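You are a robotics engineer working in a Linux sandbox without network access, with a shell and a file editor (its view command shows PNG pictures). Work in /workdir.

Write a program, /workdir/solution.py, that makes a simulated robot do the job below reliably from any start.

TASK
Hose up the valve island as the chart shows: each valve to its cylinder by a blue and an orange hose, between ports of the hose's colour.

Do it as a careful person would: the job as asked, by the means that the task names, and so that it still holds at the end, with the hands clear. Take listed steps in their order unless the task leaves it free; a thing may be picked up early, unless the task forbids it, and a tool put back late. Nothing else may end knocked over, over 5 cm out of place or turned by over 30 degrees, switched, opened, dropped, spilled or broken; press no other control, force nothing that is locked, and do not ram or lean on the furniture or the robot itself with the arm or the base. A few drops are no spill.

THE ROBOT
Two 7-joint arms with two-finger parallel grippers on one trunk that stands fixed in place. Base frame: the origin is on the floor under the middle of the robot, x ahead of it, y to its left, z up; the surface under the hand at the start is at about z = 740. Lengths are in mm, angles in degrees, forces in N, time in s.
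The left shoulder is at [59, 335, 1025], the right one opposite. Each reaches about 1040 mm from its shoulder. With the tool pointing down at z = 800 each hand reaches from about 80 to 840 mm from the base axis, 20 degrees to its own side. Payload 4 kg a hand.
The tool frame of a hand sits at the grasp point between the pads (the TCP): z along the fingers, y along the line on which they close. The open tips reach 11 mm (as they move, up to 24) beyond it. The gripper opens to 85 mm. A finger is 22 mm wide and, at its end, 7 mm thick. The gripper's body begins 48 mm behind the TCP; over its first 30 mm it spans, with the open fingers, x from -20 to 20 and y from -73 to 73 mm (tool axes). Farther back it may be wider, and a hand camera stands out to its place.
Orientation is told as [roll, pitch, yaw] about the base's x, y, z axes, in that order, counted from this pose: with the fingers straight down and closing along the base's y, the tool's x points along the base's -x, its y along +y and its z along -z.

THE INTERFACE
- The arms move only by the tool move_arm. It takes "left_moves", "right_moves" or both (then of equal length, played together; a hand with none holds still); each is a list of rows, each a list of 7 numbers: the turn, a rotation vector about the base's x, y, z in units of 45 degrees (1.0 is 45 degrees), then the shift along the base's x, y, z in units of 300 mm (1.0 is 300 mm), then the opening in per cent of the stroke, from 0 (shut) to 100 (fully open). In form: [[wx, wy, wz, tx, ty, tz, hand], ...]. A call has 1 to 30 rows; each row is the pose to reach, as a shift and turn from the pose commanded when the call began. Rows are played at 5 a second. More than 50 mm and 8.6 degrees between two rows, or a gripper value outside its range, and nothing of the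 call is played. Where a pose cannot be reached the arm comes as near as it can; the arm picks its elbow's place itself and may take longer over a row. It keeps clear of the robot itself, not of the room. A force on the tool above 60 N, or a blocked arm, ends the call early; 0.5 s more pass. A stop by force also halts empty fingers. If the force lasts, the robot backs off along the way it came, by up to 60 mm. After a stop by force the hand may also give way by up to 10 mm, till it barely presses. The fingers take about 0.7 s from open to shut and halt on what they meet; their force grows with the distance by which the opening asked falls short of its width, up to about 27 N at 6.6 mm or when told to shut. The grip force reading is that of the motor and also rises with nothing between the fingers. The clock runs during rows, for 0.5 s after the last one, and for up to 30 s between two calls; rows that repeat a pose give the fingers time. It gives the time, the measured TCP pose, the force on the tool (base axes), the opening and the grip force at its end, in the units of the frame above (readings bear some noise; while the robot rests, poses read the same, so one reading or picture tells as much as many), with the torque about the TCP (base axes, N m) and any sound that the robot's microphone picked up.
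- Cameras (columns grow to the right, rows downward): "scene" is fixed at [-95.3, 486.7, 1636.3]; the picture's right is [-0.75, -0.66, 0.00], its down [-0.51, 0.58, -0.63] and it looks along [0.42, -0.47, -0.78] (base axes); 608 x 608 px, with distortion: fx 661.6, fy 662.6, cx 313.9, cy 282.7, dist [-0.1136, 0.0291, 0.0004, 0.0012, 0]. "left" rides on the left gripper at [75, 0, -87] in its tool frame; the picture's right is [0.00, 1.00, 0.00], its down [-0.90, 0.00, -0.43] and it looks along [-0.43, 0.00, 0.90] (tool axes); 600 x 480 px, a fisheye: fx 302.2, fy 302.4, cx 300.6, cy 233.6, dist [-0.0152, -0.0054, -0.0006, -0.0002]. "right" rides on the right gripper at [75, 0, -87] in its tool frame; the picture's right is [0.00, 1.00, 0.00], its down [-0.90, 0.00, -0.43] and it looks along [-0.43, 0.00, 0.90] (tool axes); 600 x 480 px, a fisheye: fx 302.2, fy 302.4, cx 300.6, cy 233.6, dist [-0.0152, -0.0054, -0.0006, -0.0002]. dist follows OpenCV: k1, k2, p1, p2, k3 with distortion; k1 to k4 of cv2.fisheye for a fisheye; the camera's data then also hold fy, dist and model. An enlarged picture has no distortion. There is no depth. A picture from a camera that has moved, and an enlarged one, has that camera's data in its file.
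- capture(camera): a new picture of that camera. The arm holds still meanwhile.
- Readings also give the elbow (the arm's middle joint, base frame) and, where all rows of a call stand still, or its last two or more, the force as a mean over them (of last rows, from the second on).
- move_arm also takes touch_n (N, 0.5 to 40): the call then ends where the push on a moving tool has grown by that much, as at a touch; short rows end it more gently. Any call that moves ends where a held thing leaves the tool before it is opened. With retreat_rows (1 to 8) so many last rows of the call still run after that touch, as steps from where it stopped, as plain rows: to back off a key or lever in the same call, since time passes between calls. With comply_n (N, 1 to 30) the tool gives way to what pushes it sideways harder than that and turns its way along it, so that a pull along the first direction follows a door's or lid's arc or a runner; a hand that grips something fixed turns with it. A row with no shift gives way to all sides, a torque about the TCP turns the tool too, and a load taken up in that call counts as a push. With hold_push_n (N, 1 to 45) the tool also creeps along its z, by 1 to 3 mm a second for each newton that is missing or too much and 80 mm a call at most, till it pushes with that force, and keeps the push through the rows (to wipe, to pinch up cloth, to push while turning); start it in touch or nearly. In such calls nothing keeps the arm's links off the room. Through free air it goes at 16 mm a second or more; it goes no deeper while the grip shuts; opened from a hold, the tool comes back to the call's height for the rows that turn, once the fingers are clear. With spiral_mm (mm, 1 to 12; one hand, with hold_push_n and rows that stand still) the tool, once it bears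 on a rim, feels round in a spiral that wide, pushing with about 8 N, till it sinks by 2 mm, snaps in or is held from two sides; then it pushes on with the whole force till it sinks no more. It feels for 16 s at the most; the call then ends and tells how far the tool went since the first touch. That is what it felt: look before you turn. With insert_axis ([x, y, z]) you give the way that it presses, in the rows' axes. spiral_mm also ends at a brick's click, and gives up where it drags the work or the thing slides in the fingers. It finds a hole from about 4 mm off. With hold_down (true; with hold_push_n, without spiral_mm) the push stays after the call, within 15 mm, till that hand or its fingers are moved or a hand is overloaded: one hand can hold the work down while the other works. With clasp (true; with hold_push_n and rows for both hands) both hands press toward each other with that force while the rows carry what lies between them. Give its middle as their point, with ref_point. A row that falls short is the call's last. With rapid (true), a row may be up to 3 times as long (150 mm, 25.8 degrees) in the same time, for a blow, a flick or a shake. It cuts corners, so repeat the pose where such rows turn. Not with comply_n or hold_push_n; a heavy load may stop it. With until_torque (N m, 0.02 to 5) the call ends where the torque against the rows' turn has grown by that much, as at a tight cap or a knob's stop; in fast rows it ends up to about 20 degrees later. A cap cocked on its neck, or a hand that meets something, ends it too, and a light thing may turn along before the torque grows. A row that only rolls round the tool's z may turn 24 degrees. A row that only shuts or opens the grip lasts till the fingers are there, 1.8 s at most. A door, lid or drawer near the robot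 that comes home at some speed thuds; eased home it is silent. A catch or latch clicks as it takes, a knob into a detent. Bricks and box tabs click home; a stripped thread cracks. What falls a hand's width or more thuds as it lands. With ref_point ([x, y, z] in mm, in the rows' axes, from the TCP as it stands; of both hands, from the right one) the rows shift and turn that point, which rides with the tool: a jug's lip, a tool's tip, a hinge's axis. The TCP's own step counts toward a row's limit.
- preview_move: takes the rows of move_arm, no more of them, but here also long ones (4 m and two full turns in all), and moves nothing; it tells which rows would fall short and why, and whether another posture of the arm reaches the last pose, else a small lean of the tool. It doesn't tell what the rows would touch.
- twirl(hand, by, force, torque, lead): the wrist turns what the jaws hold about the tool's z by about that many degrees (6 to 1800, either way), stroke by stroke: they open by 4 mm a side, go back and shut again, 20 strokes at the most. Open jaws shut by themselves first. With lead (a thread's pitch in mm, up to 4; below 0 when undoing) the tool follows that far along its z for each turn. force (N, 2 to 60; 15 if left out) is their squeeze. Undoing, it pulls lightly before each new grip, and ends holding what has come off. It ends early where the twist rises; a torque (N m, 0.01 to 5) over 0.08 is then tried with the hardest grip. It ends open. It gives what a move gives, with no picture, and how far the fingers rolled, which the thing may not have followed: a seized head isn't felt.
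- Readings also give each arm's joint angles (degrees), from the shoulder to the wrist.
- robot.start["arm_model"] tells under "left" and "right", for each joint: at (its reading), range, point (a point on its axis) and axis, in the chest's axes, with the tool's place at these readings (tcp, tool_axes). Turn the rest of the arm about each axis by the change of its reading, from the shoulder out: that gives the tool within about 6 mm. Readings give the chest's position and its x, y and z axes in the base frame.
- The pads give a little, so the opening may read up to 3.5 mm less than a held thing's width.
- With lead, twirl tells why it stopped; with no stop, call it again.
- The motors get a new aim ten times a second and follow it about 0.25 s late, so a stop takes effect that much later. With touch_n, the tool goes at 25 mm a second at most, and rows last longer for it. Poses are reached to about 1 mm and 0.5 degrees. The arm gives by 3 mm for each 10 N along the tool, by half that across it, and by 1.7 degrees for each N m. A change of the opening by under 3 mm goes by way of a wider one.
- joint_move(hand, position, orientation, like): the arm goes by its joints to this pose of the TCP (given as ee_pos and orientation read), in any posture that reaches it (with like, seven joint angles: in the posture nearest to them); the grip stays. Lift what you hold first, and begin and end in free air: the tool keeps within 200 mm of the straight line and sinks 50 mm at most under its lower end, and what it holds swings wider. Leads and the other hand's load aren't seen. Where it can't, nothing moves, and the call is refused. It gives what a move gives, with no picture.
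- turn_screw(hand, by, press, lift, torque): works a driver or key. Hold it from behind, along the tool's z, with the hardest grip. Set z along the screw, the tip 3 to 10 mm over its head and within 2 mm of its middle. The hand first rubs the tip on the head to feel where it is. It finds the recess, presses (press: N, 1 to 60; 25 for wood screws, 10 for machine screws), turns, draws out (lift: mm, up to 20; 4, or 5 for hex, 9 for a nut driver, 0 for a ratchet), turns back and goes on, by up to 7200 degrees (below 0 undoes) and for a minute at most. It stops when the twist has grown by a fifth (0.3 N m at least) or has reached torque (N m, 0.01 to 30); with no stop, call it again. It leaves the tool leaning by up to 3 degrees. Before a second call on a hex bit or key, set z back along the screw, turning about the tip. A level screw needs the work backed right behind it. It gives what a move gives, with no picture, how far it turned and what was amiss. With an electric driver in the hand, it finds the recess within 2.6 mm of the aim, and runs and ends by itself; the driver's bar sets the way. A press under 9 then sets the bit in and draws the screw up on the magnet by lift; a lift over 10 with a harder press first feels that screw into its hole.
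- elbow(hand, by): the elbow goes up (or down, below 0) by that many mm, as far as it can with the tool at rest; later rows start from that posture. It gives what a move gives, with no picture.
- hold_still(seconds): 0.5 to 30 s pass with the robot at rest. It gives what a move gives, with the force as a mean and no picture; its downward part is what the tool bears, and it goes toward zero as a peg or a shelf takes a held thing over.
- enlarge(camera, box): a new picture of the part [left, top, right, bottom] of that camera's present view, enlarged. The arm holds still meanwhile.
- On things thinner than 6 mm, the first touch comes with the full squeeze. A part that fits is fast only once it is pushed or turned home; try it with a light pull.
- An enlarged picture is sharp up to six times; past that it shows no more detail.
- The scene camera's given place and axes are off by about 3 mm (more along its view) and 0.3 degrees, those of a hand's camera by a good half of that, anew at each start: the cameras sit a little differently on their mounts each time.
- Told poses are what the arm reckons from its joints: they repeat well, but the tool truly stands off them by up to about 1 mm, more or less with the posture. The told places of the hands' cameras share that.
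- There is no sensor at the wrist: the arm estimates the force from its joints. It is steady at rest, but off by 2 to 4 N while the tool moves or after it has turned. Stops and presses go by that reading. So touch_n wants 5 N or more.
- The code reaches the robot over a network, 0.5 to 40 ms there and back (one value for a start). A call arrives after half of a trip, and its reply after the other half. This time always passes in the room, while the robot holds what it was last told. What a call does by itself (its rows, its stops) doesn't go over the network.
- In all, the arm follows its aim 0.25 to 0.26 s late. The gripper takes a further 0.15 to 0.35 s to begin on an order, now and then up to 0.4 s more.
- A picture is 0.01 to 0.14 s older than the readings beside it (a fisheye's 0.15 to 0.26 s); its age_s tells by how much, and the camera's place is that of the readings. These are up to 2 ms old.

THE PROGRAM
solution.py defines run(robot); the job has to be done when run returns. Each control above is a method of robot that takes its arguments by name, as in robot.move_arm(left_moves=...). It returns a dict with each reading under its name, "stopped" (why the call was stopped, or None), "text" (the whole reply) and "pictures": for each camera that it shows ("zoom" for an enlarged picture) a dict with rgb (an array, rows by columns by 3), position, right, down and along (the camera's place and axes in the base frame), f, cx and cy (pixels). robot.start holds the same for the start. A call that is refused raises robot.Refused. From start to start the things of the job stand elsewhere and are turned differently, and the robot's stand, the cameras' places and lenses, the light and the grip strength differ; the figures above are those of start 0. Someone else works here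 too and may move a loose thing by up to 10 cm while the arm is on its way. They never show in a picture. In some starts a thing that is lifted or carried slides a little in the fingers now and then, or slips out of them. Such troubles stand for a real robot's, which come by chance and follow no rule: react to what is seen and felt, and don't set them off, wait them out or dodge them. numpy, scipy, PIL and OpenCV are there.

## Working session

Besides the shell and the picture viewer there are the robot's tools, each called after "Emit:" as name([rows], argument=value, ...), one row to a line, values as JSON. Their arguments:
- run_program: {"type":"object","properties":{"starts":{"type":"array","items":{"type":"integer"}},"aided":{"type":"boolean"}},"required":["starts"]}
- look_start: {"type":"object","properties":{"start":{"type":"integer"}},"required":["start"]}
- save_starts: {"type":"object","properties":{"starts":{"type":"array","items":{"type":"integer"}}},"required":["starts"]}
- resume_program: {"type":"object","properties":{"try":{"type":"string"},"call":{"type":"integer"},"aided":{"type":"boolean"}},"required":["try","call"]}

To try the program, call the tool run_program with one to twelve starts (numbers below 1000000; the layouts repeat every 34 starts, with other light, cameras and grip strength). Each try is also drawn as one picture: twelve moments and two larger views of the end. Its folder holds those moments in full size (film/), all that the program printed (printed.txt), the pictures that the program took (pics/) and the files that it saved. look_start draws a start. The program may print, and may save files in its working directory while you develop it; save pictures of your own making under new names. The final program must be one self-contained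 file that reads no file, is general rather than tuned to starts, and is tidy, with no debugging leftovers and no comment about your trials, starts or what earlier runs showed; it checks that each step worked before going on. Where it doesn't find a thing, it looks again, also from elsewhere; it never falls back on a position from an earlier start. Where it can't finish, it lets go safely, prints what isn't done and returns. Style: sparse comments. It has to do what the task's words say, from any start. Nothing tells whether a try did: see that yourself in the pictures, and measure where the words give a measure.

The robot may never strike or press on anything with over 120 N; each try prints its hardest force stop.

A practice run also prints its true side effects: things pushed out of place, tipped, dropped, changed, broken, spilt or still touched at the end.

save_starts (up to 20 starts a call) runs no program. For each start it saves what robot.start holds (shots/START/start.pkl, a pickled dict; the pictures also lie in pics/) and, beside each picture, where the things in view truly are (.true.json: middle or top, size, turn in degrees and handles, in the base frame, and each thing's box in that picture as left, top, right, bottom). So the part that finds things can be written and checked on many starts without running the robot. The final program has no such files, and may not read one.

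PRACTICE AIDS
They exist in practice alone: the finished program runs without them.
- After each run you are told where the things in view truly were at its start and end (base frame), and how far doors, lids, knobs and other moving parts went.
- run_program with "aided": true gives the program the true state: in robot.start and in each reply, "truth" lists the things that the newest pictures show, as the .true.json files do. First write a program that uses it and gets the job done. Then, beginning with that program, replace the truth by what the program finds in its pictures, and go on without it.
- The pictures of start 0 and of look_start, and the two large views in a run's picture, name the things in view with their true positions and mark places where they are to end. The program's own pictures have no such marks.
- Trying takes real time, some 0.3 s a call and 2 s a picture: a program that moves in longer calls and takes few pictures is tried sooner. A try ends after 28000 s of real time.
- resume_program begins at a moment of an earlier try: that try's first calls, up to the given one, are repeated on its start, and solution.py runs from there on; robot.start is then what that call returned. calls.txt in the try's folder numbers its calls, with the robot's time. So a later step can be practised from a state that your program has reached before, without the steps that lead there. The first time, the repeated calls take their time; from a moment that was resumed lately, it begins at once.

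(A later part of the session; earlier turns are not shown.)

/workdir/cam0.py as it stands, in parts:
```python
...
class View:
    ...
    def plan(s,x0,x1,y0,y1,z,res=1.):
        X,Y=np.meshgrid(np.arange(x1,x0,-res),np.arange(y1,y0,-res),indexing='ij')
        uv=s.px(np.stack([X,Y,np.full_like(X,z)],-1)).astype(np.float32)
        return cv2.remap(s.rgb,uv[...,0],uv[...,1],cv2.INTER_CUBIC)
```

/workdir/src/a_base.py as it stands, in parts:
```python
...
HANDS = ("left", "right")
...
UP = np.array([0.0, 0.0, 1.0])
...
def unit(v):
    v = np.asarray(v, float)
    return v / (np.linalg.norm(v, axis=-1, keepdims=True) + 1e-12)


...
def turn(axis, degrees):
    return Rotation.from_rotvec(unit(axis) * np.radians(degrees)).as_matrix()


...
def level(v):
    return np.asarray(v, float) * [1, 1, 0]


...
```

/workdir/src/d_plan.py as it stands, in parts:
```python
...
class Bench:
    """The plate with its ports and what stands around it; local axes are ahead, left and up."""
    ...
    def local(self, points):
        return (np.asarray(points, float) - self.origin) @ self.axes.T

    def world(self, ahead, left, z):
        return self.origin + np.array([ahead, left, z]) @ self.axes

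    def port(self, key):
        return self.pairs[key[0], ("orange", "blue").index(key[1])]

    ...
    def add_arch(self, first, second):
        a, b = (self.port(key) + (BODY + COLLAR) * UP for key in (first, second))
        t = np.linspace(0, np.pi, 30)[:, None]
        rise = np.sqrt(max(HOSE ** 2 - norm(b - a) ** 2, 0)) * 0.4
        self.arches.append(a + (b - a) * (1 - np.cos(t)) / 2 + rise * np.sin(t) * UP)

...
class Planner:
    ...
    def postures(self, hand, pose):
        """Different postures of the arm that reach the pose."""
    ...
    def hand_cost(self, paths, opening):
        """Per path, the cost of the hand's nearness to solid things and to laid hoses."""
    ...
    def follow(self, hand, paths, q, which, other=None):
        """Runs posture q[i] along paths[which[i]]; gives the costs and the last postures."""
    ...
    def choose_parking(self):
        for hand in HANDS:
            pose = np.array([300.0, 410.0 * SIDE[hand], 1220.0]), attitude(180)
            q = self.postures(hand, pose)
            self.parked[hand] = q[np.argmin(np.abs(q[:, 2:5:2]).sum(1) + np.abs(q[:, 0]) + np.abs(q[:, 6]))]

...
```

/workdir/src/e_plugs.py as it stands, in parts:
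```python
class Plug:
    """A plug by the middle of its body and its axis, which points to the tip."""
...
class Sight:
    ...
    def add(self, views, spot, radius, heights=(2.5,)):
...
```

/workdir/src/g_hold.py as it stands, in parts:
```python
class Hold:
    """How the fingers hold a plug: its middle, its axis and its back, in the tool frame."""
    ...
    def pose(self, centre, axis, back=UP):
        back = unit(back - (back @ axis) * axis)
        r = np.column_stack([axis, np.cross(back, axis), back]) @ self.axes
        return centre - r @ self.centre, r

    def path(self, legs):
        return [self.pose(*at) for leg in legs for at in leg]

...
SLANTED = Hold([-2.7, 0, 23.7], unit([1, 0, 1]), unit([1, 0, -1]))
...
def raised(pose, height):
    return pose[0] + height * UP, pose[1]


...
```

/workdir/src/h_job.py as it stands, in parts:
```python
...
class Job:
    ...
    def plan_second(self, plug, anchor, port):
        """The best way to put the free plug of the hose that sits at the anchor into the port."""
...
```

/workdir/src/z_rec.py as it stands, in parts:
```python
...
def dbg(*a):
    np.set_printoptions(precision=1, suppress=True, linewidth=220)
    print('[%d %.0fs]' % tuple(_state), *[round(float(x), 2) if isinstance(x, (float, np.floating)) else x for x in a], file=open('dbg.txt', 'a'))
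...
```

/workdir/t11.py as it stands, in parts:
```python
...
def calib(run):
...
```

View /workdir/start0/pics/000_scene.png

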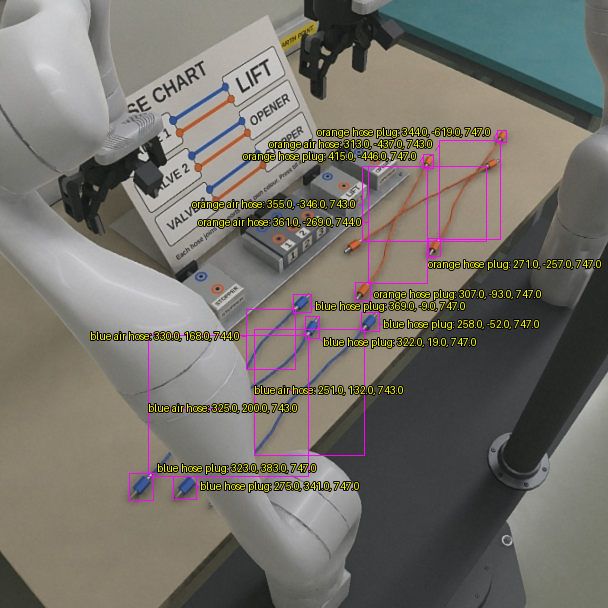

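```bash
cd /workdir; ls runs/014_start37 runs/014_start37/film; cat runs/014_start37/printed.txt | cut -c1-200 | head -150
```

```text
runs/014_start37:
calls.txt
film
film.png
log.json
pics
printed.txt
solution.py

runs/014_start37/film:
00_0s.png
01_34s.png
02_70s.png
03_117s.png
04_171s.png
05_218s.png
06_320s.png
07_404s.png
08_577s.png
09_717s.png
10_940s.png
11_1011s.png
[19 52s] calibration 0.04 [0.1 0.1 0.1] [3 5 7 8 8 8 8 8 6 8 3 5]
[19 52s] bench [570.3 -49.8   0. ] 739.82 [3 5 7 8 8 8 8 8 6 8 3 5]
[36 79s]   landings (2, 'blue') [15.  15.   1.   0.8  0.7  0.6  0.6  0.6  1.4  0.6  0.7  0.8  1.1  1.2  1.4  1.6  1.7  1.8  1.9 15.  15.  15.  15. ]
[36 79s]   landings (5, 'blue') [15.  15.  15.  15.   0.7  0.6  0.6  0.6  0.6  0.8  1.1  1.9  2.2  2.4  2.   1.8  1.   1.   1.   1.1  1.1  1.2 15. ]
[36 79s]   cand [-222.6  429.1  746.8] 2.54 8.69
[36 79s]   cand [-222.6   64.2  746.8] 2.54 12.38
[36 79s]   cand [-167.4  406.8  746.8] 2.87 9.55
[36 79s]   cand [-152.8   42.1  746.8] 2.87 9.13
[36 79s]   cand [-122.9  458.2  746.8] 3.14 6.07
[36 79s] LEAD right (2, 'blue') [-122.9  458.2  746.8] rest [-224.5  -27.8    0. ] back 154.97 6.07
[41 104s] close True [746.5 276.6  -2.4   3.9] [ 0.9 -1.   0. ] [7.1 7.1 7.1]
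[46 112s] in hand [ 0.  -0.5  0.4 -0.5 -0.9 15.6] 0.09 free [-0.1  0.6 -1.3] 0.09 15.6
[55 144s] in hand [-0.3 -0.5  1.  -0.5 -0.3 15.3] 0.23 free [-0.1  0.8  2.6] 0.21 15.6
[55 144s] ring [ 0.2 -0.1]
[57 150s] pressed [-1.4  1.3 -1. ] True 15.6 and): it sank and bears again, or is held from two -2.6
[58 151s] pull 0.2 8.2
[63 158s]    obs done
[67 165s]   cand [-221.4   64.2  746.8] [-0. -1. -0.] True 269.21 437.99 -0.21 745.99 off 92.13
[67 165s]   cand [-151.8   42.4  746.8] [ 0. -1. -0.] True 196.42 387.64 0.03 746.82 off 101.1
[67 165s]   cand [-217.6  -43.4  746.8] [-1.   0.1  0. ] True 261.2 44.44 0.91 864.71 off 17.08
[67 165s] TRAIL right (5, 'blue') back 154.97 0.56
[72 174s] close True [748.4 172.    3.8  -5.3] [-0.5  0.2  0. ] [7. 7. 7.]
[77 181s] in hand [ 0.1 -0.4 -0.2 -0.1  0.6 15.5] 0.14 free [-0.2  0.6 -4. ] 0.1 15.6
[81 193s] in hand [-0.1 -0.4 -0.2  0.5  1.9 15.4] 0.19 free [ 0.1 -0.3  2.9] 0.18 15.6
[81 193s] ring [-0.5 -0.4]
[83 199s] pressed [-0.8  0.9 -1.2] True 15.6 and): it sank and bears again, or is held from two -4.9
[84 200s] pull 0.1 10.1
[89 207s]    obs done
[98 220s]   landings (1, 'blue') [15.  15.  15.   1.3  1.3  1.2  1.3  1.6  1.9  1.9  1.3  1.1  1.4  0.8  0.9  1.4  1.2  1.   1.6 15.  15.  15.  15. ]
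[98 220s]   landings (4, 'blue') [15.  15.  15.  15.   1.2  1.2  1.2  1.1  1.1  1.1  1.1  1.1  1.3  3.7  4.1  3.9  3.1  2.8  2.8 15.  15.  15.  15. ]
[98 220s]   cand [-166.9  405.1  746.8] 1.62 10.75
[98 220s]   cand [-152.4   41.6  746.8] 1.62 5.37
[98 220s]   cand [-222.1  427.4  746.8] 2.15 9.03
[98 220s]   cand [-222.3   63.6  746.8] 2.15 11.01
[98 220s] LEAD left (4, 'blue') [-152.4   41.6  746.8] rest [-190.4   -6.9    0. ] back -155.03 5.37
[103 242s] close True [744.9  92.3  -1.9  -4.2] [0.1 0.6 0. ] [6.5 6.5 6.5]
[108 249s] in hand [ 0.3 -0.5 -0.9 -1.  -2.3 15.5] 0.24 free [-0.2  0.9 -3.7] 0.22 15.6
[117 281s] in hand [-0.1 -0.5  0.1 -0.1 -2.6 15.3] 0.22 free [0.  0.  1.8] 0.21 15.6
[117 281s] ring [-1.  -0.9]
[119 286s] pressed [-0.7 -1.  -0.7] True 15.6 and): it sank and bears again, or is held from two -0.1
[121 288s] pull 0.2 9.9
[125 296s] withdraw fell short [inf inf inf inf inf inf inf inf]
[126 296s]    obs done
[130 302s]   cand [-197.   -13.3  746.8] [-1.   0.2  0. ] True 268.71 10.84 0.96 835.17 off 9.16
[130 302s] TRAIL right (1, 'blue') back 179.97 1.1
[136 317s] close True [742.9 347.5  -0.8   3. ] [0.9 0.2 0. ] [7.1 7.1 7.1]
[141 324s] in hand [ 0.4 -0.4 -0.5  0.5 -1.2 15.6] 0.12 free [ 0.1  0.3 -3.8] 0.08 15.6
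[145 336s] in hand [ 0.2 -0.4 -0.2  0.3 -1.8 15.5] 0.07 free [ 0.3 -0.4  1. ] 0.07 15.6
[145 336s] ring [-0.6 -0.9]
[147 341s] pressed [-0.8  0.1 -1.1] True 15.6 and): it sank and bears again, or is held from two -5.8
[148 342s] pull 0.1 9.8
[153 349s]    obs done
[162 364s]   landings (3, 'blue') [15.  15.  15.  15.   1.2  1.1  1.2  1.4  1.1  1.1  1.1  1.1  1.3  1.6  1.7  2.   1.8  1.9  2.2 15.  15.  15.  15. ]
[162 364s]   landings (0, 'blue') [15.   1.8  1.9  2.2  2.4  2.7  3.2  3.6  3.5  2.   1.   0.9  0.8  0.8  0.9  0.9  0.9  0.9  0.9  1.  15.  15.  15. ]
[162 364s]   cand [-221.9  427.7  746.8] 1.3 6.43
[162 364s]   cand [-222.1   63.4  746.8] 1.3 10.49
[162 364s] LEAD right (0, 'blue') [-221.9  427.7  746.8] rest [-175.2   28.7    0. ] back 154.97 6.43
[168 389s] close True [744.7  89.9   2.3  -4.8] [0.2 0.5 0. ] [6.5 6.5 6.5]
[173 396s] in hand [-0.3 -0.4 -0.1 -0.2 -0.6 15.5] 0.14 free [-0.5  0.3 -2.5] 0.12 15.6
[182 427s] in hand [-0.5 -0.5  0.3 -0.5 -1.5 15.4] 0.29 free [-0.3  0.1  2.1] 0.28 15.6
[182 427s] ring [-2.6 -0.4]
[184 433s] pressed [-1.2  0.8 -1. ] True 15.6 and): it sank and bears again, or is held from two -1.0
[186 435s] pull 1.0 12.1
[191 443s]    obs done
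[195 447s]   cand [-175.2   22.4  746.8] [-0.9 -0.4 -0. ] True 269.72 15.06 1.0 839.08 off 6.34
[195 447s] TRAIL left (3, 'blue') back 179.97 1.12
[201 461s] close True [746.5  24.6  -2.8   2.7] [-0.4  1.1  0. ] [6.7 6.7 6.7]
[206 468s] in hand [ 0.3 -0.3 -0.8  0.2  2.5 15.6] 0.2 free [-0.1  0.3 -3.8] 0.16 15.6
[210 480s] in hand [-0.  -0.3 -0.1 -0.1  1.7 15.3] 0.16 free [-0.  -0.2  0.2] 0.16 15.6
[210 480s] ring [-1.9 -0.1]
[212 486s] pressed [-0.9 -0.1 -1. ] True 15.6 and): it sank and bears again, or is held from two 2.2
[215 489s] pull 3.2 8.8
[217 491s] in hand [-0.4 -0.4  0.2  0.   2.2 15.4] 0.24 free [-0.3  0.4  3.8] 0.2 15.6
[217 491s] ring [-0.6 -0.8]
[219 497s] pressed [-1.  -0.4 -1. ] True 15.6 and): it sank and bears again, or is held from two 2.6
[221 499s] pull 1.2 8.3
[226 507s]    obs done
[235 522s]   landings (2, 'orange') [1.2 1.2 1.2 1.2 1.3 1.3 1.1 1.  0.9 0.9 0.9 1.  1.  1.1 1.1 1.2 1.3 1.4 1.4 1.3 1.2 1.2 1.3]
[235 522s]   landings (5, 'orange') [1.1 1.  0.9 0.9 0.9 0.9 0.9 0.9 0.9 1.  1.  1.1 2.2 1.4 1.2 1.3 1.3 1.4 1.2 1.2 1.2 1.2 1.2]
[235 522s]   cand [-163.8  -80.5  746.8] 1.16 4.42
[235 522s] LEAD right (2, 'orange') [-163.8  -80.5  746.8] rest [-156.4 -215.2    0. ] back 154.97 4.42
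[240 546s] close True [746.  273.2  -2.7  -2.6] [0.1 0.3 0. ] [6.8 6.8 6.8]
[245 552s] in hand [ 0.3 -0.4  0.   0.2 -0.6 15.6] 0.19 free [ 0.2  0.2 -1. ] 0.18 15.6
[253 580s] in hand [ 0.2 -0.4  0.3 -0.3 -0.7 15.5] 0.25 free [0.3 0.1 3. ] 0.23 15.6
[253 580s] ring [0.6 0.3]
[255 586s] pressed [-0.9  1.1 -0.8] True 15.6 and): it sank and bears again, or is held from two -3.3
[256 587s] pull 0.0 8.8
[261 594s]    obs done
[265 598s]   cand [-96.4 -14.6 746.8] [-0.  1.  0.] True 97.52 326.26 1.0 746.15 off 209.35
[265 598s]   cand [-219.1 -145.4  746.8] [-0.2  1.   0. ] True 262.92 469.29 0.64 746.82 off 93.87
[265 598s]   cand [-143.6 -204.   746.8] [-0.8 -0.6  0. ] True 249.46 11.66 1.0 844.7 off 16.97
[265 598s] SHIFT right [-143.6 -204.   746.8] [-215.2  156.4    0. ] 6.15
[270 607s] close True [745.5 218.8   1.8  -2.9] [-0.9  0.3  0. ] [5.6 5.6 5.6 6.  6.  6. ]
[285 635s]   cand [-205.9  142.2  746.8] [-0.6  0.8  0. ] True 250.25 90.16 0.88 787.49 off 16.93
[285 635s]   cand [-96.9 -15.  746.8] [0. 1. 0.] True 98.11 329.31 -0.02 744.82 off 208.21
[289 640s]   cand [-96.9 -15.  746.8] [0. 1. 0.] True 98.11 329.31 -0.02 744.82 off 208.21
[289 640s]   cand [-206.   142.1  746.8] [-0.6  0.8  0. ] True 250.21 59.77 0.48 802.69 off 17.01
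[289 640s] TRAIL right (5, 'orange') back 129.97 0.93
[294 648s] close True [745.2 126.9   2.1  -2.2] [-0.1  0.2  0. ] [6.9 6.9 6.9]
[299 655s] in hand [ 0.2 -0.4 -0.3 -0.2 -0.7 15.6] 0.13 free [ 0.1 -0.1 -1.1] 0.12 15.6
[303 666s] in hand [ 0.1 -0.4  0.1 -0.3 -0.7 15.5] 0.23 free [ 0.2 -0.   3.6] 0.2 15.6
[303 666s] ring [-0.1 -0.6]
[305 672s] pressed [-0.5  0.5 -1.3] True 15.6 and): it sank and bears again, or is held from two -1.3
[306 673s] pull 0.2 9.0
[311 680s]    obs done
[319 690s]   landings (1, 'orange') [1.6 1.6 1.6 1.7 1.7 1.7 1.7 1.7 1.7 1.7 1.1 1.  1.  1.  1.  1.1 1.1 1.2 1.3 1.5 2.  2.8 4.6]
[319 690s]   landings (4, 'orange') [3.4 1.1 0.5 0.5 0.4 0.3 0.3 0.3 0.3 0.2 0.2 0.5 0.6 1.2 1.8 1.6 1.7 2.  2.2 2.2 2.  1.9 1.9]
[319 690s]   cand [ -91.8 -378.9  746.8] 0.69 4.33
[319 690s]   cand [-159.7 -505.2  746.8] 0.69 8.89
[319 690s]   cand [-96.5 -15.1 746.8] 0.69 3.71
[319 690s]   cand [-219.3 -145.8  746.8] 0.69 9.53
[319 690s] LEAD right (1, 'orange') [-96.5 -15.1 746.8] rest [-156.4 -177.2    0. ] back 154.97 3.71
[324 719s] close True [744.8  90.7   1.9  -1.9] [-0.4  0.3  0. ] [6.7 6.7 6.7]
[329 726s] in hand [ 0.2 -0.4  0.1 -0.1 -1.2 15.6] 0.16 free [ 0.1  0.2 -0.9] 0.16 15.6
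[337 753s] in hand [ 0.1 -0.4  0.3 -0.5 -1.4 15.5] 0.21 free [0.3 0.2 3.6] 0.18 15.6
[337 753s] ring [-0.3 -0.3]
[339 759s] pressed [-0.6  0.8 -1. ] True 15.6 and): it sank and bears again, or is held from two 0.0
[341 762s] pull 1.5 10.4
[346 770s]    obs done
[350 774s]   cand [-140.5 -165.9  746.8] [-0.8 -0.6  0. ] True 247.65 9.92 1.0 854.08 off 19.44
[350 774s]   cand [-219.6 -145.8  746.8] [-0.2  1.   0. ] True 286.33 504.19 0.39 751.51 off 70.62
[350 774s] SHIFT right [-140.5 -165.9  746.8] [-178.  -159.7    0. ] 5.74
[355 782s] close True [745.8  35.1  -1.3   3.3] [-0.5  0.9  0. ] [4.9 4.9 4.9 5.4 5.4 5.4]
[370 808s]   cand [-176.7 -161.9  746.8] [-0.9 -0.5  0. ] True 266.8 76.69 1.0 920.11 off 2.54
[370 808s]   cand [-219.3 -145.4  746.8] [-0.2  1.   0. ] True 285.86 503.24 0.39 746.82 off 43.75
[370 808s] TRAIL left (4, 'orange') back 179.97 15.24
[376 823s] close True [745.4  28.2  -1.2  -3.2] [-0.8  0.2  0. ] [6.6 6.6 6.6]
[381 830s] in hand [-0.4 -0.4 -0.1 -0.2  0.5 15.5] 0.19 free [-0.5  0.2 -2. ] 0.17 15.6
[385 842s] in hand [-0.6 -0.5  0.4 -0.6 -1.9 15.3] 0.18 free [-0.4  0.3  2.8] 0.16 15.6
[385 842s] ring [-0.4 -0.5]
[387 848s] pressed [-1.4 -0.6 -0.7] True 15.6 and): it sank and bears again, or is held from two 1.5
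[389 850s] pull 0.9 9.0
[394 858s]    obs done
[403 870s]   landings (3, 'orange') [1.3 1.  0.9 0.8 0.8 0.8 0.8 0.7 0.7 0.7 0.7 0.7 1.6 1.3 1.  1.5 1.7 1.7 1.6 2.1 2.8 3.8 6.6]
[403 870s]   landings (0, 'orange') [2.9 3.2 2.2 3.  2.9 2.9 2.8 2.4 2.3 1.3 1.6 1.1 1.1 1.1 1.1 1.1 1.2 1.2 1.5 1.2 1.3 1.3 1.5]
[403 870s]   cand [-160.5 -505.4  746.8] 1.24 10.93
[403 870s]   cand [-219.5 -146.9  746.8] 1.24 10.9
[403 870s] LEAD right (0, 'orange') [-219.5 -146.9  746.8] rest [-215.2   28.7    0. ] back 154.97 10.9
[408 896s] close True [744.9 279.3  -2.1   2.6] [-0.1  0.9  0. ] [7.4 7.4 7.4]
[413 903s] in hand [ 0.8 -0.4 -0.7  0.4 -0.9 15.6] 0.21 free [ 0.7 -0.6 -0.9] 0.21 15.6
[422 935s] in hand [ 0.6 -0.4 -0.5 -0.2 -1.2 15.5] 0.21 free [ 0.7 -0.5  4.2] 0.16 15.6
[422 935s] ring [ 0.  -0.4]
[424 940s] pressed [-1.1  0.7 -0.8] True 15.6 and): it sank and bears again, or is held from two 0.1
[426 943s] pull 1.2 10.0
[431 951s]    obs done
[435 955s]   cand [-208.3   21.2  746.8] [-0.9 -0.4  0. ] True 265.01 39.72 0.97 861.58 off 10.2
[435 955s] TRAIL left (3, 'orange') back 179.97 1.1
[441 970s] close True [745.9 204.7   1.9   1. ] [-0.2  0.8  0. ] [6.9 6.9 6.9]
[446 977s] in hand [ 0.4 -0.3 -0.   0.1  1.2 15.5] 0.16 free [ 0.2  0.3 -1.8] 0.15 15.6
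[450 988s] in hand [ 0.2 -0.5  0.6  0.2 -0.7 15.3] 0.17 free [0.4 0.5 3. ] 0.15 15.6
```

View /workdir/runs/014_start37/film.png

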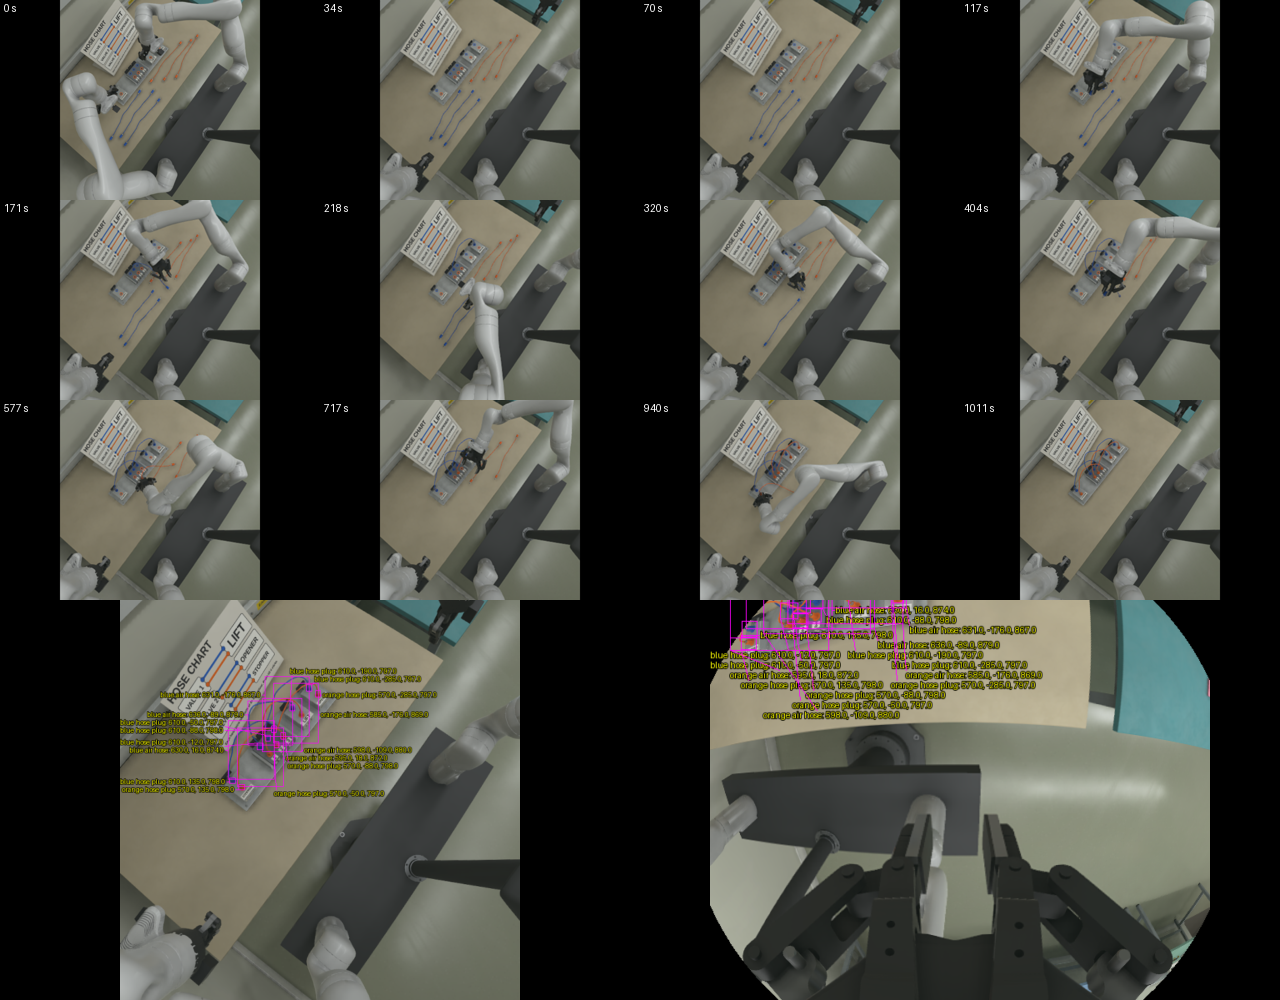

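```bash
cd /workdir; python3 tw.py 014 | sort -k8,8 -k6,6n | cut -c1-130; for s in 34 35 36 38 39 40 41 42 43 44 45; do echo $s $(grep -c "obs done" runs/014_start$s/printed.txt) $(tail -1 runs/014_start$s/printed.txt | cut -c1-150); done
```

```text
theta   -95 a0   60 total    50 | 34 o 1 4 r l a  -41 axis  -41 lean  -25 twist  246 shifts 2 [775
theta  -112 a0   18 total    75 | 34 b 1 4 r r a   18 axis    6 lean  -25 twist  174 shifts 0 [155
theta    94 a0  -36 total   285 | 34 o 5 2 r r a   59 axis   79 lean   25 twist  116 shifts 1 [459
theta   112 a0  -18 total   310 | 34 b 5 2 r r a  -20 axis   -6 lean   -0 twist  215 shifts 0 [90
theta   154 a0   24 total   310 | 34 b 0 3 r l a   10 axis  -11 lean    0 twist  148 shifts 0 [311
theta  -125 a0   30 total    25 | 35 b 0 3 r r a   24 axis  -37 lean   -0 twist   96 shifts 0 [570
theta    82 a0  -48 total   310 | 35 b 5 2 r r a   24 axis   17 lean    0 twist  149 shifts 3 [315
theta   156 a0  -24 total   385 | 35 b 1 4 r r a  -27 axis  -53 lean  -25 twist  206 shifts 0 [380
theta  -101 a0   54 total    25 | 37 o 1 4 r l a   49 axis   29 lean   -0 twist  112 shifts 1 [394
theta  -119 a0   36 total    25 | 37 b 0 3 r l a   37 axis   24 lean   -0 twist  130 shifts 0 [226
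theta  -119 a0   36 total    25 | 37 o 0 3 r l a   38 axis   24 lean   -0 twist  128 shifts 0 [459
theta  -125 a0   30 total    25 | 37 b 4 1 l r a   28 axis   11 lean    0 twist  135 shifts 0 [153
theta  -149 a0    6 total    50 | 37 b 2 5 r r a   10 axis   -6 lean  -25 twist  180 shifts 0 [89
theta  -101 a0   54 total    75 | 37 o 2 5 r r a  -35 axis  -53 lean  -50 twist  246 shifts 1 [311
theta  -150 a0   30 total   -25 | 38 b 3 0 l r a   33 axis   37 lean   25 twist  126 shifts 0 [401
theta  -107 a0   48 total    -0 | 38 o 5 2 r r a   42 axis   24 lean   25 twist   94 shifts 1 [525
theta  -119 a0   36 total    25 | 38 b 4 1 r r a   35 axis   17 lean    0 twist  127 shifts 0 [320
theta   -94 a0   36 total    75 | 38 b 5 2 r r a  -24 axis  -45 lean  -25 twist  207 shifts 2 [232
theta  -126 a0   54 total   -25 | 39 o 5 2 l r a   53 axis   37 lean   25 twist   85 shifts 0 [361
theta  -138 a0   42 total   -25 | 39 o 4 1 l r a   43 axis   29 lean   25 twist   97 shifts 0 [426
theta  -119 a0   36 total    -0 | 39 b 4 1 l r a   39 axis   29 lean   25 twist  107 shifts 0 [163
theta  -125 a0   30 total    50 | 39 b 3 0 l l a   35 axis  -37 lean  -25 twist   98 shifts 0 [291
theta   106 a0  -24 total   310 | 39 b 2 5 r l a  -24 axis    0 lean   -0 twist  229 shifts 0 [92
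theta   100 a0  -30 total   360 | 40 b 5 2 r r a  -31 axis  -11 lean  -50 twist  281 shifts 0 [136
theta   155 a0   -0 total   335 | 42 b 4 1 r l a    2 axis  -18 lean    0 twist  158 shifts 0 [230
theta   107 a0  -48 total   385 | 42 b 5 2 r r a  -49 axis  -32 lean  -50 twist  296 shifts 0 [92
theta  -119 a0   36 total    50 | 45 b 5 2 r r a  -48 axis  -53 lean  -25 twist  247 shifts 2 [174
theta   156 a0  -24 total   360 | 45 b 1 4 l r a  -31 axis  -18 lean   -0 twist  223 shifts 5 [354
34 11 Not done: a loose orange plug could not be put in
35 7 Not done: a loose orange plug could not be put in
36 1 Not done: a loose blue plug could not be put in
38 9 Not done: a loose orange plug could not be put in
39 10 Not done: no orange plug could be put in
40 3 Not done: a loose blue plug could not be put in
41 1 Not done: the free end of a blue hose was not found
42 5 Not done: the free end of a blue hose was not found
43 1 Not done: the free end of a blue hose was not found
44 1 Not done: the free end of a blue hose was not found
45 5 Not done: a loose blue plug could not be put in
```

```bash
cd /workdir; cat > st.py <<'EOF'
# offline state from a run's debug text
from t11 import *
import re,sys,time
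def dbgfile(run):
    d='runs/'+run
    return d+'/dbg.txt' if os.path.exists(d+'/dbg.txt') else d+'/printed.txt'
def state(run,call,pics=False):
    L,b,V=calib(run)
    class R: start=L[0][2]; Refused=Exception
    for p in R.start['pictures'].values():
        for k in('position','right','down','along'): p[k]=np.array(p[k])
    job=Job(R); job.plan.choose_parking(); job.bench=job.plan.bench=b
    for n,kw,r in L[1:call+1]:
        if isinstance(r,dict): job.rig.now.update({k:v for k,v in r.items() if k.startswith(HANDS)})
    lead=cur=None
    for l in open(dbgfile(run)):
        m=re.match(r'\[(\d+) ',l)
        if not m or int(m[1])>call: continue
        m=re.search(r'(LEAD|TRAIL) (\w+) \((\d), .(\w+).\)',l)
        if m: cur=(m[1],(int(m[3]),m[4]))
        if 'obs done' in l:
            b.filled.add(cur[1])
            if cur[0]=='LEAD': lead=cur[1]
            else: b.add_arch(lead,cur[1]); lead=None
    job.lead=lead
    return job,L,V
def partner(key): return {1:4,4:1,2:5,5:2,3:0,0:3}[key[0]],key[1]
def shifts(run):
    out=[];c=[]
    for l in open(dbgfile(run)):
        m=re.search(r'cand \[(.*?)\] \[(.*?)\] \w+ \S+ (\S+)',l)
        if m: c.append((float(m[3]),np.array(m[1].split(),float),np.array(m[2].split(),float)))
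        m=re.match(r'\[(\d+) .*(SHIFT|TRAIL)',l)
        if m and c: out.append((int(m[1]),m[2],*min(c,key=lambda x:x[0])[1:]))
        if m or 'LEAD' in l: c=[]
    return out
EOF
cat > t23.py <<'EOF'
from st import *
import st,t11
for s in sys.argv[1:]:
    run='014_start'+s
    for call,kind,c,ax in shifts(run):
        if kind!='SHIFT': continue
        job,L,V=state(run,call); b=job.bench
        if job.lead is None: continue
        plug=Plug(job.lead[1],b.world(*c),unit(ax@b.axes))
        t=job.plan_second(plug,b.port(job.lead),partner(job.lead))
        beg=[raised(SLANTED.pose(plug.centre,plug.axis),h) for h in (200,90,0,35)]
        base=job.plan.hand_cost([beg],26.)[0]
        r={}
        for h in HANDS:
            q=job.plan.postures(h,beg[0]); r[h]=np.sort(job.plan.follow(h,[beg],q,np.zeros(len(q),int),job.plan.parked[HANDS[h=='left']])[0])[:2] if len(q) else None
        print(s,call,'x %.0f'%b.origin[0],job.lead,c,ax,'cost',t and (t.hand,round(t.cost,1)),'base %.1f'%base,r,flush=True)
EOF
ls tmp/cal_014*; timeout 500 python3 t23.py 34 37 38 45 39 35
```

```text
tmp/cal_014_start34.pkl
tmp/cal_014_start35.pkl
tmp/cal_014_start36.pkl
tmp/cal_014_start37.pkl
tmp/cal_014_start38.pkl
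tmp/cal_014_start39.pkl
tmp/cal_014_start40.pkl
tmp/cal_014_start41.pkl
tmp/cal_014_start42.pkl
tmp/cal_014_start43.pkl
tmp/cal_014_start44.pkl
tmp/cal_014_start45.pkl
34 415 x 470 (5, 'orange') [-200.9 -375.   747.5] [-0.9 -0.3 -0. ] cost ('right', np.float64(1.0)) base 0.0 {'left': None, 'right': array([0., 0.])}
34 663 x 470 (1, 'orange') [-120.8 -187.   747.5] [-0.6 -0.8 -0. ] cost None base inf {'left': array([0., 0.]), 'right': array([0., 0.])}
34 731 x 470 (1, 'orange') [-158.2 -176.3  747.5] [-0.6 -0.8  0. ] cost ('left', np.float64(2.9)) base 0.0 {'left': array([0., 0.]), 'right': array([0., 0.])}
34 936 x 470 (0, 'orange') [-148.8  -30.2  747.5] [-0.8 -0.6  0. ] cost None base inf {'left': array([0., 0.]), 'right': array([2.84, 3.93])}
34 1002 x 470 (0, 'orange') [-173.9  -12.9  747.5] [-1.  -0.3  0. ] cost None base inf {'left': array([0., 0.]), 'right': array([0. , 0.9])}
34 1067 x 470 (0, 'orange') [-193.9    8.6  747.5] [-1.  -0.2 -0. ] cost ('left', np.float64(2.4)) base 1.9 {'left': array([0., 0.]), 'right': array([0., 0.])}
34 1087 x 470 (0, 'orange') [-155.   -31.   747.5] [-0.8 -0.5 -0. ] cost None base inf {'left': array([0., 0.]), 'right': array([1.39, 3.26])}
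34 1152 x 470 (0, 'orange') [-194.3    7.3  747.5] [-1.  -0.2  0. ] cost ('left', np.float64(3.0)) base 2.1 {'left': array([0., 0.]), 'right': array([0., 0.])}
37 265 x 570 (2, 'orange') [-143.6 -204.   746.8] [-0.8 -0.6  0. ] cost None base inf {'left': array([1.42, 1.46]), 'right': array([1.83, 2.3 ])}
37 350 x 570 (1, 'orange') [-140.5 -165.9  746.8] [-0.8 -0.6  0. ] cost ('left', np.float64(26.4)) base 23.9 {'left': array([0.64, 0.64]), 'right': array([4.92, 5.22])}
38 169 x 670 (5, 'blue') [-163.2  -82.8  747.5] [-1. -0.  0.] cost None base inf {'left': None, 'right': None}
38 189 x 670 (5, 'blue') [-194.6  -99.1  747.5] [-1.   0.1 -0. ] cost None base 0.0 {'left': None, 'right': None}
38 482 x 670 (5, 'orange') [-169.8  -41.8  747.5] [-0.9  0.5  0. ] cost ('right', np.float64(4.0)) base 0.1 {'left': None, 'right': array([2.56, 4.17])}
38 568 x 670 (1, 'orange') [-125.  -162.4  747.5] [-0.8 -0.6  0. ] cost None base inf {'left': None, 'right': None}
38 588 x 670 (1, 'orange') [-153.3 -179.3  747.5] [-0.8 -0.6 -0. ] cost None base inf {'left': None, 'right': array([inf, inf])}
38 608 x 670 (1, 'orange') [-174.9 -160.2  747.5] [-0.9 -0.5 -0. ] cost None base 12.6 {'left': None, 'right': None}
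38 628 x 670 (1, 'orange') [-131.  -194.3  747.5] [-0.7 -0.7 -0. ] cost None base inf {'left': None, 'right': array([5.32, 6.12])}
38 648 x 670 (1, 'orange') [-153.6 -178.3  747.5] [-0.8 -0.6 -0. ] cost None base inf {'left': None, 'right': array([inf, inf])}
38 668 x 670 (1, 'orange') [-175.  -160.6  747.5] [-0.9 -0.5 -0. ] cost None base 12.6 {'left': None, 'right': None}
38 688 x 670 (1, 'orange') [-131.6 -194.2  747.5] [-0.7 -0.7 -0. ] cost None base inf {'left': None, 'right': array([5.22, 6.  ])}
38 708 x 670 (1, 'orange') [-152.6 -178.5  747.5] [-0.8 -0.6 -0. ] cost None base inf {'left': None, 'right': array([inf, inf])}
45 86 x 671 (5, 'blue') [-180.9  -68.6  747.1] [-1.   0.3  0. ] cost None base 0.0 {'left': None, 'right': None}
45 131 x 671 (5, 'blue') [-138.4 -430.5  747.1] [-0.5 -0.9 -0. ] cost ('right', np.float64(0.6)) base 0.0 {'left': None, 'right': array([0., 0.])}
45 230 x 671 (1, 'blue') [-180.7  170.5  747.1] [-1.   0.2  0. ] cost None base 0.0 {'left': None, 'right': None}
45 250 x 671 (1, 'blue') [-200.6  148.2  747.1] [-1.   0.1 -0. ] cost None base 0.0 {'left': None, 'right': None}
45 270 x 671 (1, 'blue') [-209.   122.5  747.1] [-1.  0. -0.] cost None base 0.0 {'left': None, 'right': None}
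45 290 x 671 (1, 'blue') [-188.7  172.7  747.1] [-0.9  0.4  0. ] cost ('right', np.float64(2.9)) base 0.0 {'left': None, 'right': array([1.72, 2.34])}
45 310 x 671 (1, 'blue') [-209.6  122.3  747.1] [-1.  0. -0.] cost None base 0.0 {'left': None, 'right': None}
45 411 x 671 (3, 'blue') [-198.1  103.   747.1] [-1.   0.2  0. ] cost None base 0.0 {'left': None, 'right': array([inf, inf])}
45 431 x 671 (3, 'blue') [-205.9   72.2  747.1] [-1. -0. -0.] cost None base 0.0 {'left': None, 'right': None}
45 451 x 671 (3, 'blue') [-177.   120.9  747.1] [-1.   0.1 -0. ] cost None base 0.0 {'left': None, 'right': None}
45 471 x 671 (3, 'blue') [-206.1   71.8  747.1] [-1. -0. -0.] cost None base 0.0 {'left': None, 'right': None}
45 491 x 671 (3, 'blue') [-177.6  121.4  747.1] [-1.   0.1 -0. ] cost None base 0.0 {'left': None, 'right': None}
45 511 x 671 (3, 'blue') [-205.3   71.7  747.1] [-1. -0. -0.] cost None base 0.0 {'left': None, 'right': None}
45 531 x 671 (3, 'blue') [-176.2  120.2  747.1] [-1.   0.1 -0. ] cost None base 0.0 {'left': None, 'right': None}
45 551 x 671 (3, 'blue') [-206.3   72.4  747.1] [-1. -0. -0.] cost None base 0.0 {'left': None, 'right': None}
35 209 x 620 (5, 'blue') [-108.1 -416.9  746.1] [-0.9 -0.3  0. ] cost None base 0.0 {'left': None, 'right': None}
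35 253 x 620 (5, 'blue') [-100.2 -188.7  747.5] [-0.5  0.9  0.2] cost None base inf {'left': None, 'right': array([0.  , 0.23])}
35 273 x 620 (5, 'blue') [-150.  -432.3  746.1] [-0.1 -1.  -0. ] cost ('right', np.float64(1.8)) base 0.0 {'left': None, 'right': array([0., 0.])}
35 741 x 620 (2, 'orange') [-149.5 -181.1  746.1] [-0.9  0.3  0. ] cost None base inf {'left': None, 'right': array([5.13, 5.73])}
35 786 x 620 (2, 'orange') [-177.6 -198.   746.1] [-1.   0.1 -0. ] cost None base inf {'left': None, 'right': array([6.09, 7.1 ])}
35 840 x 620 (2, 'orange') [-208.4 -155.2  746.1] [-1.   0.2 -0. ] cost ('right', np.float64(1.7)) base 0.0 {'left': None, 'right': array([0.65, 0.88])}
35 881 x 620 (2, 'orange') [-186.6 -162.6  746.1] [-0.9  0.4  0. ] cost ('right', np.float64(0.6)) base 0.0 {'left': None, 'right': array([0.3 , 0.33])}
35 901 x 620 (2, 'orange') [-177.6 -199.2  746.1] [-1.  -0.1  0. ] cost ('right', np.float64(13.6)) base 0.4 {'left': None, 'right': array([12.79,   inf])}
```

```bash
cd /workdir; cat > t24.py <<'EOF'
from st import *
import t11
job,L,V=state('014_start37',19); b0=job.bench
def slanted(lean):
    c,s=np.cos(np.radians(lean)),np.sin(np.radians(lean))
    axis,back=np.array([c,0,s]),np.array([s,0,-c])
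    return Hold(axis*(np.array([11,0,24])@axis-9.9)+back*(np.array([-11,0,24])@back+6.1),axis,back)
def place(x,y,col):
    b=job.bench=job.plan.bench=Bench(b0.pairs-b0.origin+[x,y,0])
    if col=='orange':
        for i,j in((2,5),(1,4),(3,0)): b.filled|={(i,'blue'),(j,'blue')}; b.add_arch((i,'blue'),(j,'blue'))
    return b
if __name__=='__main__':
  t0=time.time()
  for x,y in eval(sys.argv[1]):
    for col in('blue','orange'):
      for A,B in((2,5),(5,2),(1,4),(4,1),(3,0),(0,3)):
        b=place(x,y,col); b.filled.add((A,col)); s=np.sign(b.local(b.port((B,col)))[1]-b.local(b.port((A,col)))[1]); out=[]
        for lean in eval(sys.argv[2]):
          t11.SLANTED=slanted(lean); o=''
          for a in ((20,35,50) if col=='blue' else (30,45,58)):
            for off in(-30,-5):
              w=turn(UP,-s*a)@-b.ahead; pl=Plug(col,level(b.port((A,col)))+255*w+747*UP,turn(UP,-s*off)@w)
              t=job.plan_second(pl,b.port((A,col)),(B,col)); o+='  - ' if t is None else ' %s%2.0f'%(t.hand[0],min(t.cost,99))
            o+=' '
          out.append(o)
        print(x,y,col[0],A,B,'|'.join(out),flush=True)
  print(time.time()-t0)
EOF
export OMP_NUM_THREADS=1 OPENBLAS_NUM_THREADS=1; (python3 t24.py "[(470,0),(470,-200)]" "(45,30)" > tmp/f1.txt &  python3 t24.py "[(670,0),(670,-200)]" "(45,30)" > tmp/f2.txt; wait); cat tmp/f1.txt tmp/f2.txt
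```

```text
470 0 b 2 5  l 1 l 1   -  l 1   -   -  | l 1 l 1  l 1 l 1  l 2 l 1 
470 0 b 5 2  l 1 r 1   -  r 1   -   -  | l 1 r 1  l 1 r 1  r 1 r 1 
470 0 b 1 4  r 2 l 0   -  l 1   -   -  | l 1 l 1  l 1 l 1  l 1 l 1 
470 0 b 4 1  l 1 r 1   -  r 1   -   -  | l 1 l 1  l 1 r 1  l 1 r 1 
470 0 b 3 0  l 1 l 1  l 1 r 2  r 3  -  | l 1 l 1  l 1 l 1  l 1 r 2 
470 0 b 0 3  l 1 l 1   -  l 1   -   -  | l 1 l 1  l 1 l 0  l 1 l 1 
470 0 o 2 5  l 1 l 2   -  l 2   -  l 3 | l 2 l 3  l 2 l 3  l 3 l 4 
470 0 o 5 2  r 1 r 1  r 3 r 1   -  r 1 | l 2 l 2  l 2 r 2  r 2 r 2 
470 0 o 1 4  l 2 l 1   -  l 1   -  l 1 | r 2 r 3  r 3 r 3  r 3 r 4 
470 0 o 4 1  l 2 r 2   -  r 2   -  r 2 | l 2 l 2  l 2 r 2  r 2 r 2 
470 0 o 3 0  l 1 r 2  l 4 r 2  r19 r 2 | l 2 l 2  l 2 l 3  l 2 r 4 
470 0 o 0 3  l 2 l 1   -  l 1   -  l 1 | l 2 l 2  l 2 l 2  l 2 l 2 
470 -200 b 2 5  r 2 r 2   -  r 1   -   -  | r 3 r 2  r 2 r 2  r 2 r 2 
470 -200 b 5 2  r 2 r 2   -  r 1   -   -  | r 2 r 1  r 1 r 1  r 1 r 1 
470 -200 b 1 4  r 2 l 2   -  r 2   -   -  |  -  l 2   -  l 2   -  l 3 
470 -200 b 4 1  r 2 r 2   -  r 2   -   -  | l 1 r 1  r 1 r 1  r 1 r 1 
470 -200 b 3 0  l 1 r 1  r 1 r 1  r 3  -  | l 1 r 1  l 1 r 1  r 1 r 1 
470 -200 b 0 3  r 1 l 1   -  l 1   -   -  | l 1 l 1  l 1 l 1  l 2 l 1 
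470 -200 o 2 5  r 3 r 2   -  r 2   -  r 2 | r 3 r 2  r 2 r 2  r 2 r 2 
470 -200 o 5 2  r 2 r 1  r 4 r 1   -  r 1 | r 2 r 2  r 2 r 2  r 2 r 2 
470 -200 o 1 4  r 2 r 2   -  r 2   -  r 2 | r 2 l 2  r 2 r 2  r 2 r 2 
470 -200 o 4 1  r 2 r 2   -  r 2   -  r 2 | r 2 r 2  r 2 r 2  r 2 r 2 
470 -200 o 3 0  r 1 r 1  r 3 r 1  r18 r 1 | l 2 r 2  r 2 r 2  r 2 r 2 
470 -200 o 0 3  l 1 l 2   -  l 2   -  l 3 | l 2 l 3  l 2 l 3  l 3 l 3 
53.86699843406677
670 0 b 2 5   -   -    -   -    -   -  | r 1 l 3  r 4 r 8   -  r 5 
670 0 b 5 2   -  r 6   -  r 2   -   -  | r 2 r 1  r 3 r 1  r 6 r 1 
670 0 b 1 4   -   -    -   -    -   -  | r 1 l 1  r 5 l 2   -  r10 
670 0 b 4 1   -  r 7   -  r 2   -   -  | l 3 r 1   -  r 1   -  r 1 
670 0 b 3 0   -   -    -   -    -   -  | l 1 r 2  l 5 r 2   -  l10 
670 0 b 0 3   -  l 6   -  l 1   -   -  | l 2 l 1  l 5 l 1   -  l 1 
670 0 o 2 5   -  l 2   -  l 2   -  l 3 | r 1 l 1  r 5 l 1  r 7 r 2 
670 0 o 5 2   -  r 1   -  r 1   -  r 1 | r 1 r 1  r 1 r 1  r 1 r 1 
670 0 o 1 4   -  l 1   -  l 1   -  l 2 | r 2 l 1  r 5 l 1  r15 l 2 
670 0 o 4 1   -  r 1   -  r 2   -  r 1 | r 2 r 1  r 3 r 1   -  r 1 
670 0 o 3 0   -  r 2   -  r 2   -  r 3 | l 1 r 1  l 5 r 2  l17 r 2 
670 0 o 0 3   -  l 1   -  l 1   -  l 1 | l 1 l 1  l 1 l 1  l 2 l 1 
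670 -200 b 2 5   -   -    -  r10   -   -  | r 2 r 2  r 4 r 1  r 3 r 1 
670 -200 b 5 2   -   -    -  r 8   -   -  | r 3 r 2  r 2 r 1  r 3 r 1 
670 -200 b 1 4   -   -    -   -    -   -  | r 2 r 2  r 4 r 1  r 4 r 2 
670 -200 b 4 1   -  r 9   -  r 3   -   -  | r 3 r 1  r 2 r 1  r 3 r 1 
670 -200 b 3 0   -  r 6   -  r 2   -   -  | r 2 r 1  r 3 r 1  r 6 r 1 
670 -200 b 0 3   -   -    -   -    -   -  | r 1 r 4  r 4 r 6   -  r 4 
670 -200 o 2 5   -  r 7   -  r 2   -  r 2 | r 2 r 1  r 2 r 1  r 2 r 1 
670 -200 o 5 2  r17 r 4   -  r 1   -  r 1 | r 2 r 1  r 1 r 1  r 1 r 1 
670 -200 o 1 4  r15 r 7   -  r 3   -  r 2 | r 2 r 2  r 2 r 1  r 2 r 1 
670 -200 o 4 1  r11 r 2   -  r 1   -  r 1 | r 1 r 1  r 1 r 1  r 1 r 1 
670 -200 o 3 0   -  r 1   -  r 1   -  r 1 | r 1 r 1  r 1 r 1  r 1 r 1 
670 -200 o 0 3   -  l 5   -  l 3   -   -  | r 1 l 1  r 5 l 1  r 6 r 2 
32.43554472923279
```

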